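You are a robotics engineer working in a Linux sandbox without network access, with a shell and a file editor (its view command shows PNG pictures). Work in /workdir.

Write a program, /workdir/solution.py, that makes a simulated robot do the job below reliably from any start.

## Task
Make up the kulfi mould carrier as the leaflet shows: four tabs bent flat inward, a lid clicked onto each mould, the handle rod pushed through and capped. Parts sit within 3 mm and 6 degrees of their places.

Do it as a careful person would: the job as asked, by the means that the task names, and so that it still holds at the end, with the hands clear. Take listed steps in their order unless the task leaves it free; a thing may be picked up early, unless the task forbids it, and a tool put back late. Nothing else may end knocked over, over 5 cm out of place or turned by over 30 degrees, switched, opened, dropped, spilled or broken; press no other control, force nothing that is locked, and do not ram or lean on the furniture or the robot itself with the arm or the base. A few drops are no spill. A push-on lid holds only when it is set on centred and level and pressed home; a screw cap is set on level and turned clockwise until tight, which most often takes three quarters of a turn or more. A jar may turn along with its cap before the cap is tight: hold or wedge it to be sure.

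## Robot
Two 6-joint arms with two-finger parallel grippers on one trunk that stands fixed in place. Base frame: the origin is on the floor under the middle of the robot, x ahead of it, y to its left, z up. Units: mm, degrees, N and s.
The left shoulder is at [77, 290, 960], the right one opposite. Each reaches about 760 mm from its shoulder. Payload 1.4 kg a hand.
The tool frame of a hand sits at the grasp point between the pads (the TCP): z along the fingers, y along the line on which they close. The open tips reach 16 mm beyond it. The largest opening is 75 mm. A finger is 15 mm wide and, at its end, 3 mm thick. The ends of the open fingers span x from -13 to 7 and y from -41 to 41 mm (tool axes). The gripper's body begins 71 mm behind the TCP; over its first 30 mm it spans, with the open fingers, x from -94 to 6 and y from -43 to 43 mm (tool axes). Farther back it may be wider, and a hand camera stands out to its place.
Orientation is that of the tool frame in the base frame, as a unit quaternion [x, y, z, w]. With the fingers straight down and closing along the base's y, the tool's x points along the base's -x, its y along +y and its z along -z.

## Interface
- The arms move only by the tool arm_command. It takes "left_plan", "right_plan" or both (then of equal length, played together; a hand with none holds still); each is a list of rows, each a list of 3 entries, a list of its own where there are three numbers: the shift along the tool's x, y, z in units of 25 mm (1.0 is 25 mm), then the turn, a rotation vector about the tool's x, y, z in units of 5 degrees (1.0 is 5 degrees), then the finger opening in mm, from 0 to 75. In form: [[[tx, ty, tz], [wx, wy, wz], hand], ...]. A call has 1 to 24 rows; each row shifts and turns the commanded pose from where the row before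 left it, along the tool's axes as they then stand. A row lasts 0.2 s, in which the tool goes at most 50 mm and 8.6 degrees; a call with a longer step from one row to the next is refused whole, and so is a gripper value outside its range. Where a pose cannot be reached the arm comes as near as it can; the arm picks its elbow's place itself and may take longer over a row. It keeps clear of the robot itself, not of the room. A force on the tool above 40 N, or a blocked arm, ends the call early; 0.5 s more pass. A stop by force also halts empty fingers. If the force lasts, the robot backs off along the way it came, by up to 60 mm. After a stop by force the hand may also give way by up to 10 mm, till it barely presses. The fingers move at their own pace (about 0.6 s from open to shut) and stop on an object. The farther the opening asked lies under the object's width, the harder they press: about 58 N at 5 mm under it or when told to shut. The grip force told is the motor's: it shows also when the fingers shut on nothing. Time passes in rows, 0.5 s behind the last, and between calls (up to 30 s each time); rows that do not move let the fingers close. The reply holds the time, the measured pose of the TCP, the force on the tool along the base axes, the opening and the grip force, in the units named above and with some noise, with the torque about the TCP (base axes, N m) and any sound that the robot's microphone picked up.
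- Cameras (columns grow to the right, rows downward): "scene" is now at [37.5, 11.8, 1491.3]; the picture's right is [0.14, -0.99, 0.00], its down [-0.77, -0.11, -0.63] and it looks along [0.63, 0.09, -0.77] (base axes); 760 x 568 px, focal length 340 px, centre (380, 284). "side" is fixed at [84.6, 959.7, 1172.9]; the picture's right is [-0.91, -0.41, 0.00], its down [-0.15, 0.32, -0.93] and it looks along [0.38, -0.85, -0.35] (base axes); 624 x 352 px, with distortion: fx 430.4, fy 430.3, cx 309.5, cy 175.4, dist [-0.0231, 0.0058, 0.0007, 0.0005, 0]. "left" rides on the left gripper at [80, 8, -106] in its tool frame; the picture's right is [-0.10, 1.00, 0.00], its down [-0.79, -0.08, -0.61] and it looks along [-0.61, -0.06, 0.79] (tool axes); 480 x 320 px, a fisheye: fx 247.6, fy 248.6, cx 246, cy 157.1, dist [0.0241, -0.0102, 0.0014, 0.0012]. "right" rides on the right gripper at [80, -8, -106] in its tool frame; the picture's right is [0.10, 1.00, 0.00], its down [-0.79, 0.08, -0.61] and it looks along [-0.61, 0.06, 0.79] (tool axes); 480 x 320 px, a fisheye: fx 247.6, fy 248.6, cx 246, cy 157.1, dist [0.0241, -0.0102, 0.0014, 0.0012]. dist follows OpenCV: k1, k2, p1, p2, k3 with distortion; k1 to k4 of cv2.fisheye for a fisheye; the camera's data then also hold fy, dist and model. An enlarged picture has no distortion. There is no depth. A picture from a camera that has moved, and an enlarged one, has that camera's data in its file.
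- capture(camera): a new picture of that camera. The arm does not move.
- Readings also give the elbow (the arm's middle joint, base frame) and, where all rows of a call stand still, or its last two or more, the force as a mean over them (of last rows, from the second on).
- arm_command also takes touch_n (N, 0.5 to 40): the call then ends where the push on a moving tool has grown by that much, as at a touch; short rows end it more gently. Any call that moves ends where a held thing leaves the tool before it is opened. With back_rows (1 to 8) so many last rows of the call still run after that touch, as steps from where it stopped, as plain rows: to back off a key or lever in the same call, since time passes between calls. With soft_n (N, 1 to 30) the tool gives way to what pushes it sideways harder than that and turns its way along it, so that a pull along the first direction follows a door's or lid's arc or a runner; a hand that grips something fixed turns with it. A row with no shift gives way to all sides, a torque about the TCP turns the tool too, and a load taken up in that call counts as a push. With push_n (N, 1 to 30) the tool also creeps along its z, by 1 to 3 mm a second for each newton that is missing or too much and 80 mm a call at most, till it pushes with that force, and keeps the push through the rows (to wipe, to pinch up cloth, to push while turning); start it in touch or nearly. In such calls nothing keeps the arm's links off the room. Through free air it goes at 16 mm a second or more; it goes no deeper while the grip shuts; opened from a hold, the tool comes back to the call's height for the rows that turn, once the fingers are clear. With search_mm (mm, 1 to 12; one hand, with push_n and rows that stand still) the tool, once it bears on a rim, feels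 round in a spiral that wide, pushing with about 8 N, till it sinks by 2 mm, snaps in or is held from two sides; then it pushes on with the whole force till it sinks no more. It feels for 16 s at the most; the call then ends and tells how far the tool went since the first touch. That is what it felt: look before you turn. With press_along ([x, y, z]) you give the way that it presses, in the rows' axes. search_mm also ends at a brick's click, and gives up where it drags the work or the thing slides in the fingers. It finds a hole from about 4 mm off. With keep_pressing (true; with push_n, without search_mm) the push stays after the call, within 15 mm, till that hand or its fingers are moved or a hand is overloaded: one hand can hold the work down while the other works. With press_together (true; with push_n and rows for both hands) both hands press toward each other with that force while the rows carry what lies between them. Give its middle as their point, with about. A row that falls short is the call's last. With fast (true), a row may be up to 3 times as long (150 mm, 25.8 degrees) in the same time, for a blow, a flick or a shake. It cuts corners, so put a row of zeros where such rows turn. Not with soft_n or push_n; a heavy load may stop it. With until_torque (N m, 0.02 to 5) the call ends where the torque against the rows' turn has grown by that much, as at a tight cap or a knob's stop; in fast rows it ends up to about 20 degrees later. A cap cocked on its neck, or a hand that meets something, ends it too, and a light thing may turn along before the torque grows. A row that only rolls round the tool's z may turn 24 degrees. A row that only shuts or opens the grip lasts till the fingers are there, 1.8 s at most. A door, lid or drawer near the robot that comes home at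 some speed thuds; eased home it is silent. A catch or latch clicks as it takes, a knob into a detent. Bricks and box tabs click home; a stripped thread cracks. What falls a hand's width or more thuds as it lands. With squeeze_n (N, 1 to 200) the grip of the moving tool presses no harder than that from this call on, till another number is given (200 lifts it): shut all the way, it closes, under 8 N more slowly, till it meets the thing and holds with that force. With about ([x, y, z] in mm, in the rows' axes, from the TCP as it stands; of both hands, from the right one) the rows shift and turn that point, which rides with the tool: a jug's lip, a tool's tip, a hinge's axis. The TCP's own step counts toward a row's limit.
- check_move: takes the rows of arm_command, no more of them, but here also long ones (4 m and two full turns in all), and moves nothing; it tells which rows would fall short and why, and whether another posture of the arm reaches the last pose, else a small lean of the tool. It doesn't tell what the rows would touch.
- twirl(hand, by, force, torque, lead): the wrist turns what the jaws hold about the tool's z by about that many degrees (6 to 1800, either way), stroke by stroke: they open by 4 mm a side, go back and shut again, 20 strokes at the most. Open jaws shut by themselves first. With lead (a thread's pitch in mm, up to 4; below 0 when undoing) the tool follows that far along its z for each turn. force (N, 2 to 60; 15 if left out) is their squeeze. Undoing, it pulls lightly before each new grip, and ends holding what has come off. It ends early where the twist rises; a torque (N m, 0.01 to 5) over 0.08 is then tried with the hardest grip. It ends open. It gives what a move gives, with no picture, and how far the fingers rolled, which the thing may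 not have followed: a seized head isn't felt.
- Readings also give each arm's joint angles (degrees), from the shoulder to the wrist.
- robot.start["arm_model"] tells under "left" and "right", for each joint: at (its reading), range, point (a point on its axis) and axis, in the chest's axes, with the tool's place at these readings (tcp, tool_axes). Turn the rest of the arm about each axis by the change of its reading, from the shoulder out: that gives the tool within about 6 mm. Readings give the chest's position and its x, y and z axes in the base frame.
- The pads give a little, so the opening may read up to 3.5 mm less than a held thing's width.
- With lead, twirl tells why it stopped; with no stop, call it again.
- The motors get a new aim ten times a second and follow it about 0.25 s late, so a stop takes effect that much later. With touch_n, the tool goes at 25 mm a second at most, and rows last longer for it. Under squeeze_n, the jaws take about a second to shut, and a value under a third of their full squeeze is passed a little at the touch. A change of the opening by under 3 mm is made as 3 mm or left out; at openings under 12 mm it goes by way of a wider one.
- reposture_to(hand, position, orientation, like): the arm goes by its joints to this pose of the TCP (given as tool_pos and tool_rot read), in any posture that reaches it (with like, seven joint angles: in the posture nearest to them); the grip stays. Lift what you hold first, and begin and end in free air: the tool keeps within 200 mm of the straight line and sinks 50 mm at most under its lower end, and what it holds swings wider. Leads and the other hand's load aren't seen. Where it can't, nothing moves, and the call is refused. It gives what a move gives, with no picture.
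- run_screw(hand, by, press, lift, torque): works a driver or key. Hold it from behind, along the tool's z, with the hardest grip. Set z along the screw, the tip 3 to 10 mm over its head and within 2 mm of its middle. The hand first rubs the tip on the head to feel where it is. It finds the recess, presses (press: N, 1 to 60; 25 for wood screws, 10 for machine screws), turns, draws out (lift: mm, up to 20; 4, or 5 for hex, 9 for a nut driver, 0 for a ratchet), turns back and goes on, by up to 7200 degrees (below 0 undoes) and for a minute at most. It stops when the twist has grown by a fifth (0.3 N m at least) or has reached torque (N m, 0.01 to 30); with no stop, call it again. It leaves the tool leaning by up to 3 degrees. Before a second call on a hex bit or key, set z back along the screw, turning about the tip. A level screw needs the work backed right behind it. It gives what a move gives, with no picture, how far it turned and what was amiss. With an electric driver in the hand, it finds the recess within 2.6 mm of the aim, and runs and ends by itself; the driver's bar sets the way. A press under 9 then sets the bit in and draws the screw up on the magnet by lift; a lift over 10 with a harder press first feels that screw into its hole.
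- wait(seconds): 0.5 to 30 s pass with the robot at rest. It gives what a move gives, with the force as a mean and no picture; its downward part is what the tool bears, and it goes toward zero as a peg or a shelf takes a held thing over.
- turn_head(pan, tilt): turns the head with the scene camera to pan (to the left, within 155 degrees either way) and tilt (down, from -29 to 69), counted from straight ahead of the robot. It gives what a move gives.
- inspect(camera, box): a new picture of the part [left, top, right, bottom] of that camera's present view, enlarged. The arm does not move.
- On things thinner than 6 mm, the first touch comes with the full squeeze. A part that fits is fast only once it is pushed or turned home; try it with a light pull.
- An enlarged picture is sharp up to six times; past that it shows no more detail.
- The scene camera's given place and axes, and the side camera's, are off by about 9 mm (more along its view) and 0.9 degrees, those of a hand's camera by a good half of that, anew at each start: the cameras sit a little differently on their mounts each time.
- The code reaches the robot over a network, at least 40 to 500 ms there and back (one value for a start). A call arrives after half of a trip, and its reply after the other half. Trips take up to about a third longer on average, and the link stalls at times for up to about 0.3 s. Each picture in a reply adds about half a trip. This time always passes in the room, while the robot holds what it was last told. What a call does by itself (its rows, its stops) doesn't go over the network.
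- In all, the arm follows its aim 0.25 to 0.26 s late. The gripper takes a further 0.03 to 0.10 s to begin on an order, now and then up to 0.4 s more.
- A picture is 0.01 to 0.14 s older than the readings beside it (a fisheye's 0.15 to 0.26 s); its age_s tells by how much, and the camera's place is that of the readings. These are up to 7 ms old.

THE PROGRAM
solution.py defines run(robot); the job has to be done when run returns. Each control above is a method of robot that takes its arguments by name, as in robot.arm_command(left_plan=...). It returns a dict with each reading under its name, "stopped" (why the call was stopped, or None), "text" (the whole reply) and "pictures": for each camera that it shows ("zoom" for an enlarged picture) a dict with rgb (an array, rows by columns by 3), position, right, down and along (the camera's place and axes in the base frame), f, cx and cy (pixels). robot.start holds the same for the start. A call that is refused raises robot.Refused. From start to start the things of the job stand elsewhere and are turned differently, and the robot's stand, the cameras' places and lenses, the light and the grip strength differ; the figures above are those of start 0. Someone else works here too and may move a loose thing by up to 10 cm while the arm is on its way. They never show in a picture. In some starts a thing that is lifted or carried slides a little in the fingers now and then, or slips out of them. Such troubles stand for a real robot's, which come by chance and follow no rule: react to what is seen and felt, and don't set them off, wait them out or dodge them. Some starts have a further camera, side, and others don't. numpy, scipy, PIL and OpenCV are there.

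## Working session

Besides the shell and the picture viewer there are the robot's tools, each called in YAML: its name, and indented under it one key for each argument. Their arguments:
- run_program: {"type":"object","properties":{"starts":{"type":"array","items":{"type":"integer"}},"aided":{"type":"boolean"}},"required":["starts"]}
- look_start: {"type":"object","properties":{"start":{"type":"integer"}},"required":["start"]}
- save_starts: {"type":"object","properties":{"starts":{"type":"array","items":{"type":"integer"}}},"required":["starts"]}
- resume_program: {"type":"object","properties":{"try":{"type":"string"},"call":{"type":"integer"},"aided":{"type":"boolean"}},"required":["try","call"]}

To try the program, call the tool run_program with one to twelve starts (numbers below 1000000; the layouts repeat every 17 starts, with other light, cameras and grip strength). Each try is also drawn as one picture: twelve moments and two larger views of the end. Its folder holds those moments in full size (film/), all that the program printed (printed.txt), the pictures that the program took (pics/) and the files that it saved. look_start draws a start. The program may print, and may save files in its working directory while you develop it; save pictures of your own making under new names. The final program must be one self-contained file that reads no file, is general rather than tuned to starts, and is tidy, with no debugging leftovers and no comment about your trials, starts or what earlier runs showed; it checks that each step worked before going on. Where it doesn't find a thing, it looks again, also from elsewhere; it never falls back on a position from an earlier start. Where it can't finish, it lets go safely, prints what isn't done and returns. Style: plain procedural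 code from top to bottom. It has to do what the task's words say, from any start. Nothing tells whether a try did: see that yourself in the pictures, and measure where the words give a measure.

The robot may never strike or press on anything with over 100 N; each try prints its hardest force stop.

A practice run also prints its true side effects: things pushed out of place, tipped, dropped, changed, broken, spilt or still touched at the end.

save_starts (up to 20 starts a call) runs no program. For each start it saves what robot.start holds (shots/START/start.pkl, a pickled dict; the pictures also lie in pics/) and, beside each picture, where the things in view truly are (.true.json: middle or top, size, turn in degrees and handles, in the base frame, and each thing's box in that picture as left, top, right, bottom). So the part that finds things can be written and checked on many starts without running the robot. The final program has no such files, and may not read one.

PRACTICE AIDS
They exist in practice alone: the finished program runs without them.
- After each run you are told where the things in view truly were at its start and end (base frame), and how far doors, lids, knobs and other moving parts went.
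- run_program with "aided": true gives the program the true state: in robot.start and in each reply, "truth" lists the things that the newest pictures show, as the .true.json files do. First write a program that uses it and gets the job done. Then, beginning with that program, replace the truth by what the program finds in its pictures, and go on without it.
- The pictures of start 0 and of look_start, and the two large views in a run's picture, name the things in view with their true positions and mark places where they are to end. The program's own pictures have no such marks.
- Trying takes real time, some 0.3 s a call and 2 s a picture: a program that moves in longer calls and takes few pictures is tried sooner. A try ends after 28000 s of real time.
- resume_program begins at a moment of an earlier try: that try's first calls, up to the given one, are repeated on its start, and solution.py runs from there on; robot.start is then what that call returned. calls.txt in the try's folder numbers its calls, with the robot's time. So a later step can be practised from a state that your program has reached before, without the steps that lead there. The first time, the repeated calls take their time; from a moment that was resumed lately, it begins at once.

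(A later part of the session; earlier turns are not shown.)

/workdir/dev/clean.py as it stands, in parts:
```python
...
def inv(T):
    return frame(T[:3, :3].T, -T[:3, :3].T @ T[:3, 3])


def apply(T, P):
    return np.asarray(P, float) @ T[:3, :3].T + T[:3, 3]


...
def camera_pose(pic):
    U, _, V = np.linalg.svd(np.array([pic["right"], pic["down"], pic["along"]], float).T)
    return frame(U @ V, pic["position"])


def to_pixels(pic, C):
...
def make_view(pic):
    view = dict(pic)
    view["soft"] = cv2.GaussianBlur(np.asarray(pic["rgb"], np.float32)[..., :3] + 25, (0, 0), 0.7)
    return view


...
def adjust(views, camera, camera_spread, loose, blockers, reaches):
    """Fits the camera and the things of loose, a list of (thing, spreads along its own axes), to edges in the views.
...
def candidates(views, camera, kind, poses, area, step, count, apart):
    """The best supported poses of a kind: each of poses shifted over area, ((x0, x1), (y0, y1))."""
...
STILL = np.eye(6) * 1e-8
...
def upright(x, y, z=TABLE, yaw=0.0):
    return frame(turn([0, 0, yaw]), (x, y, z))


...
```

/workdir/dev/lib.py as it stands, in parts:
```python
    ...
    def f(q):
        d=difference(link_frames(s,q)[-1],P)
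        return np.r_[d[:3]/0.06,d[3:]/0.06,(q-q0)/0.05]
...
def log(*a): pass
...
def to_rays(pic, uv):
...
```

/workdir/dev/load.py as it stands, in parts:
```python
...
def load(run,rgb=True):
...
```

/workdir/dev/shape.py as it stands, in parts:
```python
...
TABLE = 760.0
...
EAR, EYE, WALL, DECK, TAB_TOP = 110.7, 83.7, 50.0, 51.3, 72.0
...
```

View /workdir/dev/a.png

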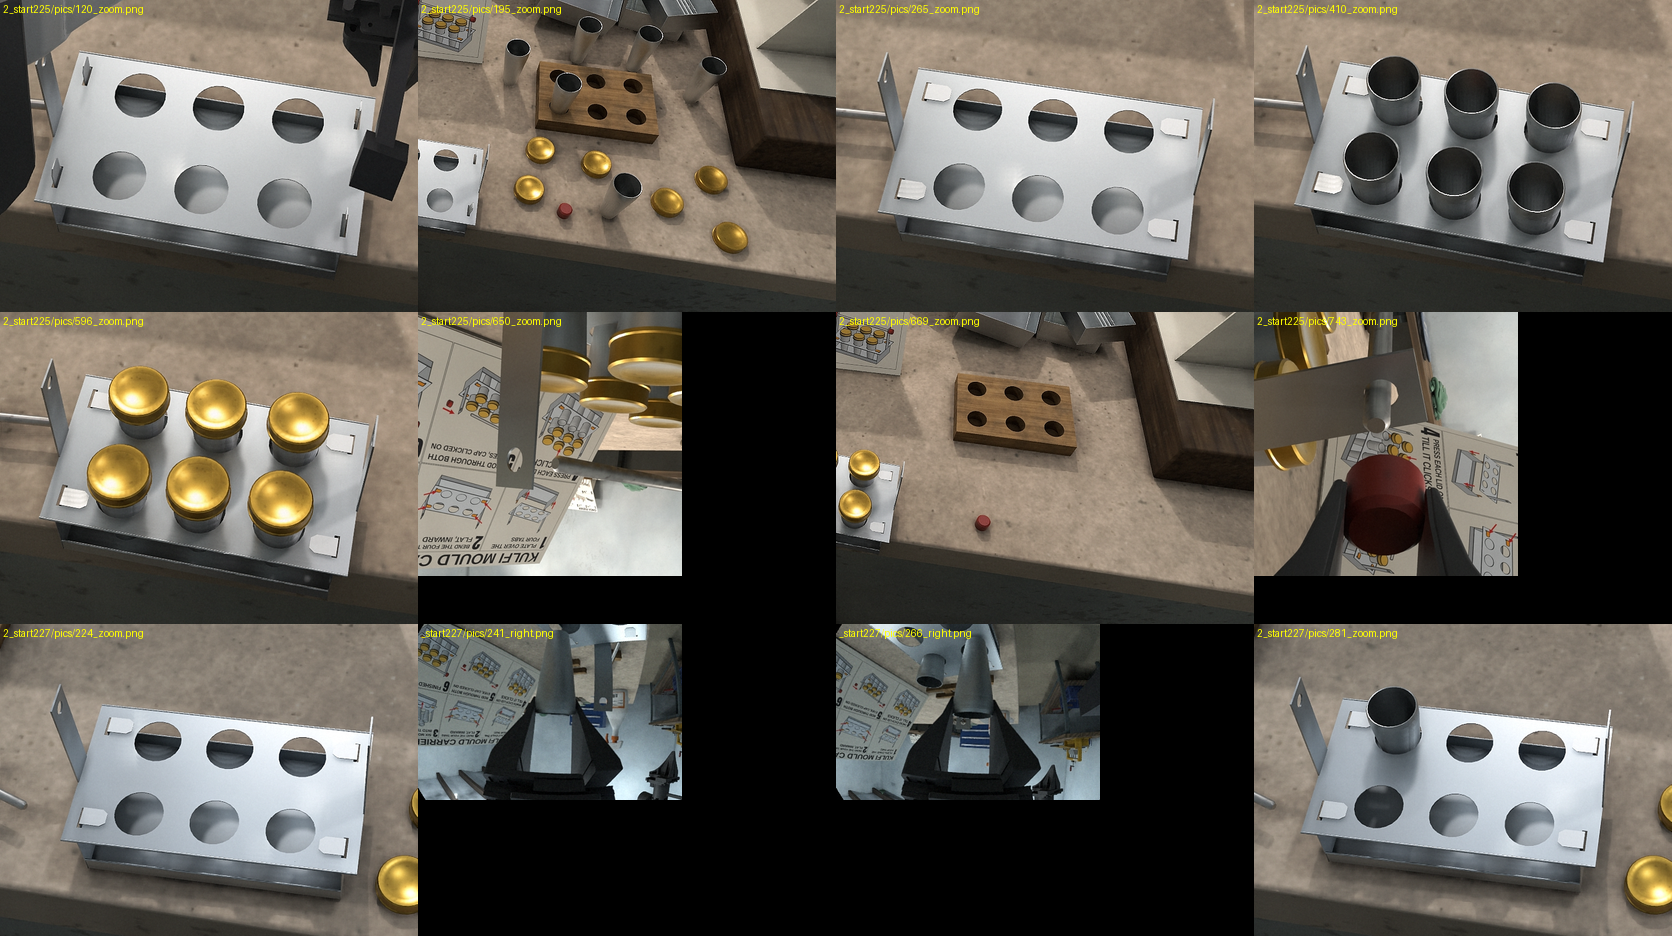

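```bash
cd /workdir/dev; sed -n '/^def choose_spot/,/^def attach/p' job.py; grep -n '"front"' *.py | grep -v "^t[0-9]\|clean\|exp\|dry"; sed -n '/^def first_survey/,/^def calibrate/p' steps.py; sed -n '/^def level_camera/,/^def [a-z_]*(/p' survey.py
```

```text
def choose_spot(w):
    """Where to build: within both arms' reach, with the pan along y and few things in the way."""
    fixed = [t for t in w["things"] if t["kind"] in ("block", "cradle", "rod", "cover", "plate")]
    best = (np.inf, None)
    for x in range(400, 451, 10):
        for y in range(60, 201, 10):
            spot = upright(x, y, TABLE, 90)
            room = min(distance_to(fixed, "pan", spot, 40), distance_to(fixed, "plate", shifted(spot, DECK * UP), 40))
            cost = len(crowding(w, spot)) + max(0, 25 - room) / 2 + max(0, x - y - 315) / 4
            cost += max(0, np.hypot(x - 27, y + 358) - 620) / 20 + max(0, w["front"] + 40 - x) / 12
            best = min(best, (cost, spot), key=lambda b: b[0])
    return best[1]


def crowding(w, spot):
    found = []
    for t in loose(w, "lid", "cap", "mould"):
        outside = np.abs(apply(inv(spot), t["pose"][:3, 3]))[:2] - [111, 62]
        if np.linalg.norm(np.maximum(outside, 0)) < {"lid": 38, "cap": 30, "mould": 55}[t["kind"]]:
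            found.append(t)
    return found


def shut_in(w, spot):
    """The things that the finished carrier would make hard to take."""
    fixed = [t for t in w["things"] if t["kind"] in ("block", "cradle", "rod", "cover", "leaflet", "beam", "bottle")]
    found = []
    for t in loose(w, "lid", "cap", "mould"):
        if gap(t["pose"], spot)[0] < 300:
            free, hemmed = [best_plan(plan_carry(dict(w, things=fixed + more), arm, t, []) for arm in w["arms"].values())["merit"]
                            for more in ([], finished_carrier(spot))]
            found += [t] if hemmed < min(free - 4, 0) else []
    return found


def place_pan(w):
    if carrier_built(w):
        return
    w["spot"] = w["spot"] if "spot" in w else choose_spot(w)
    while True:
        crowd = crowding(w, w["spot"]) or shut_in(w, w["spot"])
        if not crowd:
            break
        if not clear_away(w, crowd):
            raise Trouble("no way to move what stands where the pan has to go")
    pan = one(w, "pan")
    if all(np.any(np.array(gap(spun(pan["pose"], a), w["spot"])) > [12, 4]) for a in (0, 180)):
        plan = plan_carry(w, w["arms"]["left"], pan, [w["spot"]])
        if plan["merit"] <= POOR:
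            raise Trouble("no way to move the pan")
        take(w, plan)
        set_down(w, plan["arm"], plan["goal"])


# ---------------------------------------------------------------- the plate

ON_TABLE = [3, 3, 0.2, 0.05, 0.05, 1.5]


def attach(w, thing, seat):
job.py:20:    for x, y in [(x, y) for x in np.arange(max(w["front"], 335), 560, 20) for y in range(-400, 500, 20)]:
job.py:113:            cost += max(0, np.hypot(x - 27, y + 358) - 620) / 20 + max(0, w["front"] + 40 - x) / 12
main.py:87:    if "front" not in w:
main.py:121:            if troubles and "front" in w:
steps.py:149:    w["front"] = min(t["pose"][0, 3] for t in w["things"] if t["kind"] in ("lid", "cap", "mould", "rod"))
def first_survey(w):
    park_both(w)
    w["robot"].turn_head(pan=10, tilt=55)
    w["wide"] = make_view(w["robot"].capture(camera="scene")["pictures"]["scene"])
    w["head"] = camera_pose(w["wide"])
    views = head_tiles(w)
    areas = {"pan": ((360, 690), (-150, 450)), "block": ((430, 720), (-380, 150)), "plate": ((380, 690), (180, 740))}
    things = [t for t in (find_large(views, w["head"], kind, area, [], True) for kind, area in areas.items()) if t]
    w["head"] = level_camera(views, w["head"], things)
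    for kind, area in (("leaflet", ((500, 780), (0, 520))), ("beam", ((360, 660), (-680, -200)))):
        things += [t for t in [find_large([w["wide"]], w["head"], kind, area, things)] if t]
    bottles = candidates([w["wide"]], w["head"], "bottle", [upright(0, 0)], ((330, 700), (500, 950)), 6, 1, 30)
    w["things"] = things + [t for t in bottles if t["support"] > 0.3]
    add_found(w, views, w["head"], WORK_AREA, [])
    settle(w)
    for kind, under, axis in (("plate", "cover", 0), ("rod", "cradle", 2)):
        w["things"] += [{"kind": under, "pose": upright(*t["pose"][:2, 3], TABLE, heading(t["pose"], axis))} for t in all_of(w, kind)]
    w["front"] = min(t["pose"][0, 3] for t in w["things"] if t["kind"] in ("lid", "cap", "mould", "rod"))


def calibrate(w, arm):
def level_camera(views, camera, things):
    """The head camera's true height and lean, from the sizes of parts that stand level on the table."""
    lower = np.mean([TABLE - t["pose"][2, 3] for t in things if t["kind"] != "plate"] or [0]) * UP
    camera = shifted(camera, lower)
    for thing in things:
        thing["pose"] = shifted(thing["pose"], lower)
        if thing["kind"] != "plate":
            thing["pose"] = upright(*seen_at_height(camera, thing["pose"][:3, 3], TABLE), heading(thing["pose"]))
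    loose = [(t, np.array(spread_of(t)) * [4, 4, 2, 1, 1, 1]) for t in things]
    return adjust(views, camera, np.diag([0.01, 0.01, 15, 1, 1, 0.001]) ** 2, loose, things, [6, 5, 4, 3, 2, 2, 1.5, 1.5])[0]
```

```bash
cd /workdir/dev; cat > t78.py <<'E'
from lib import *
import json
D={d[0]:d for d in pickle.load(open('tabs.pkl','rb'))}
def fit(f):
    p=json.load(open(f[:-4]+'.json'));p['file']=f;p['rgb']=np.array(Image.open(f).convert('RGB'))
    v=make_view(p);cam=camera_pose(p)
    ray=cam[:3,:3]@to_rays(p,[p['rgb'].shape[1]/2,p['rgb'].shape[0]/2]);c=cam[:3,3]+ray*(TABLE+DECK+15-cam[2,3])/ray[2]
    poses=[upright(0,0,TABLE+DECK+z,a) for a in range(84,97,2) for z in (-14,0,14)];best=None
    for g in candidates([v],cam,'plate',poses,((c[0]-40,c[0]+40),(c[1]-40,c[1]+40)),3,3,10):
        adjust([v],cam,STILL,[(g,[5,5,15,1,1,3])],[g],(6,4,3,2,1.5,1,1))
        if best is None or g['match']*g['seen']>best['match']*best['seen']: best=g
    return p,cam,best['pose']
for d in sorted(glob.glob('/workdir/runs/04[12]_start*')):
    Z=sorted((int(os.path.basename(f)[:-9]),f) for f in glob.glob(d+'/pics/*_zoom.png'));n=[k for k,_ in Z]
    i=[i for i in range(len(n)-4) if n[i]>160 and n[i+4]-n[i]<=6 and json.load(open(Z[i][1][:-4]+'.json'))['f']>1500][0]
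    D[os.path.basename(d)]=(os.path.basename(d),0,*fit(Z[i][1]))
out={}
for run,n,p,cam,P in D.values():
    im=np.log(cv2.GaussianBlur(np.array(Image.open(p['file']).convert('RGB'),np.float32)+10,(0,0),2)).mean(2)
    ax=P[:3,1]*np.sign(P[0,1]);ay=np.cross(P[:3,2],ax)
    ds=np.arange(20,130,1.0);ys=np.r_[np.arange(-175,-135,4),np.arange(125,150,4)]
    pts=P[:3,3]-DECK*P[:3,2]-ds[:,None,None]*ax+ys[None,:,None]*ay
    uv=to_pixels(p,apply(inv(cam),pts.reshape(-1,3))).reshape(len(ds),len(ys),2)
    ok=(uv[...,0]>3)&(uv[...,0]<756)&(uv[...,1]>3)&(uv[...,1]<564)
    val=np.where(ok,im[np.clip(uv[...,1].astype(int),0,567),np.clip(uv[...,0].astype(int),0,759)],np.nan)
    g=np.nan_to_num(np.nanmedian(val[:-6]-val[6:],axis=1)) if ok.any() else np.zeros(3)
    k=np.flatnonzero(g>0.28)
    out.setdefault(int(run.split('start')[1])%17,[]).append(int(ds[k[0]]+5) if len(k) else 130)
for k in sorted(out): print(k,sorted(out[k]))
E
python -W ignore t78.py
```

```text
0 [80, 81, 85, 92, 95]
1 [106, 109, 109, 120]
2 [55, 62, 64, 65, 72]
3 [66, 71, 71, 73]
4 [44, 54, 58, 58, 69]
5 [60, 63, 67, 88]
6 [57, 65, 69, 82, 84, 85, 96]
7 [70, 77, 80, 81, 82]
8 [93, 94, 97, 104]
9 [64, 68, 71, 74]
10 [64, 66, 66, 67, 78]
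11 [65, 69, 70, 80]
12 [59, 65, 67, 71, 71]
13 [54, 55, 60, 61, 63, 65, 67, 67, 69, 72, 79]
14 [130, 130, 130, 130]
15 [66, 71, 72, 73]
16 [54, 58, 59, 59]
```

```bash
cd /workdir; python - <<'E'
import numpy as np
# pan, plate, six moulds, rod, cap: true x y at the end
T={224:"403 144 403 143 370 202 370 145 435 144 438 202 435 86 370 87 404 145 402 23 89",
225:"370 69 370 69 336 14 404 69 338 71 339 128 402 10 406 127 371 71 367 -51 88",
226:"396 140 397 141 362 199 366 83 431 85 429 201 365 140 430 143 397 142 400 20 91",
227:"424 159 424 158 391 98 455 160 390 158 389 215 458 103 455 218 424 159 427 37 92",
228:"416 139 415 139 383 82 447 199 381 197 448 82 381 138 447 140 416 140 418 18 91",
229:"427 152 425 152 394 212 456 93 391 96 459 211 392 152 457 152 425 154 422 32 89",
230:"402 114 402 113 435 171 369 114 434 112 370 172 434 54 367 57 404 115 400 -7 88",
231:"398 85 397 84 430 143 364 141 431 84 366 85 432 27 366 24 397 85 400 -36 91",
232:"404 121 404 120 370 119 370 177 372 63 436 122 436 63 435 179 405 122 406 0 91",
233:"400 115 400 114 367 56 366 170 366 115 432 174 433 115 433 56 400 115 402 -6 91",
234:"410 92 411 90 443 150 377 33 443 32 445 92 378 148 378 88 411 92 413 -30 91",
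244:"419 160 419 159 453 103 386 157 387 100 451 219 451 161 385 218 420 161 423 39 91"}
for s,t in T.items():
    v=np.array(t.split(),float);P=v[:-1].reshape(-1,2);a=np.radians(v[-1]);u=np.array([np.cos(a),np.sin(a)]);n=np.array([-u[1],u[0]])
    H=np.array([P[1]+x*u+y*n for x in(-58,0,58) for y in(-33,33)])
    print(s,'plate-pan %.1f'%np.linalg.norm(P[1]-P[0]),'worst mould %.1f'%np.linalg.norm(P[2:8,None]-H,axis=2).min(1).max(),'rod %.1f'%np.linalg.norm(P[8]-P[1]-u),'cap to rod %.1f'%np.linalg.norm(P[9]-P[8]))
E
grep -c "open(\|pickle\|^ *log(" solution.py; python -c "import ast;ast.parse(open('solution.py').read())"; cmp solution.py runs/041_start212/solution.py && echo unchanged; tail -25 solution.py
```

```text
224 plate-pan 1.0 worst mould 1.9 rod 1.4 cap to rod 122.0
225 plate-pan 0.0 worst mould 2.1 rod 1.4 cap to rod 122.1
226 plate-pan 1.4 worst mould 1.4 rod 0.0 cap to rod 122.0
227 plate-pan 1.0 worst mould 2.2 rod 0.0 cap to rod 122.0
228 plate-pan 1.0 worst mould 1.6 rod 1.0 cap to rod 122.0
229 plate-pan 2.0 worst mould 1.7 rod 1.0 cap to rod 122.0
230 plate-pan 1.0 worst mould 2.3 rod 2.2 cap to rod 122.1
231 plate-pan 1.4 worst mould 2.5 rod 0.0 cap to rod 121.0
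232 plate-pan 1.0 worst mould 2.0 rod 1.4 cap to rod 122.0
233 plate-pan 1.0 worst mould 1.9 rod 0.0 cap to rod 121.0
234 plate-pan 2.2 worst mould 2.6 rod 1.0 cap to rod 122.0
244 plate-pan 1.0 worst mould 1.7 rod 1.4 cap to rod 122.0
0
unchanged
             ("lids clicked on", "lid", 6), ("rod through the eyes", "rod", 1), ("cap clicked on", "cap", 1)]
    return ["%s (%d of %d)" % (name, count(kind), wanted) for name, kind, wanted in steps if count(kind) < wanted]


def run(robot):
    w, troubles = new_world(robot), []
    while len(troubles) < 24 and all(troubles.count(t) < 6 for t in troubles):
        try:
            if troubles:
                free_hands(w)
            if troubles and "front" in w:
                survey_again(w)
            for step in (get_ready, place_pan, fit_plate, bend_tabs, take_stock, set_moulds, press_lids, push_rod, press_cap):
                step(w)
            break
        except Exception as trouble:
            print("Taking stock, because %s." % trouble)
            troubles.append((str(trouble), left_to_do(w)))
    for _ in range(3):
        try:
            free_hands(w)
            break
        except Exception as trouble:
            print("The hands are not clear yet, because %s." % trouble)
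    print("Not done: %s." % "; ".join(left_to_do(w)) if left_to_do(w) else "The carrier is made up.")
```

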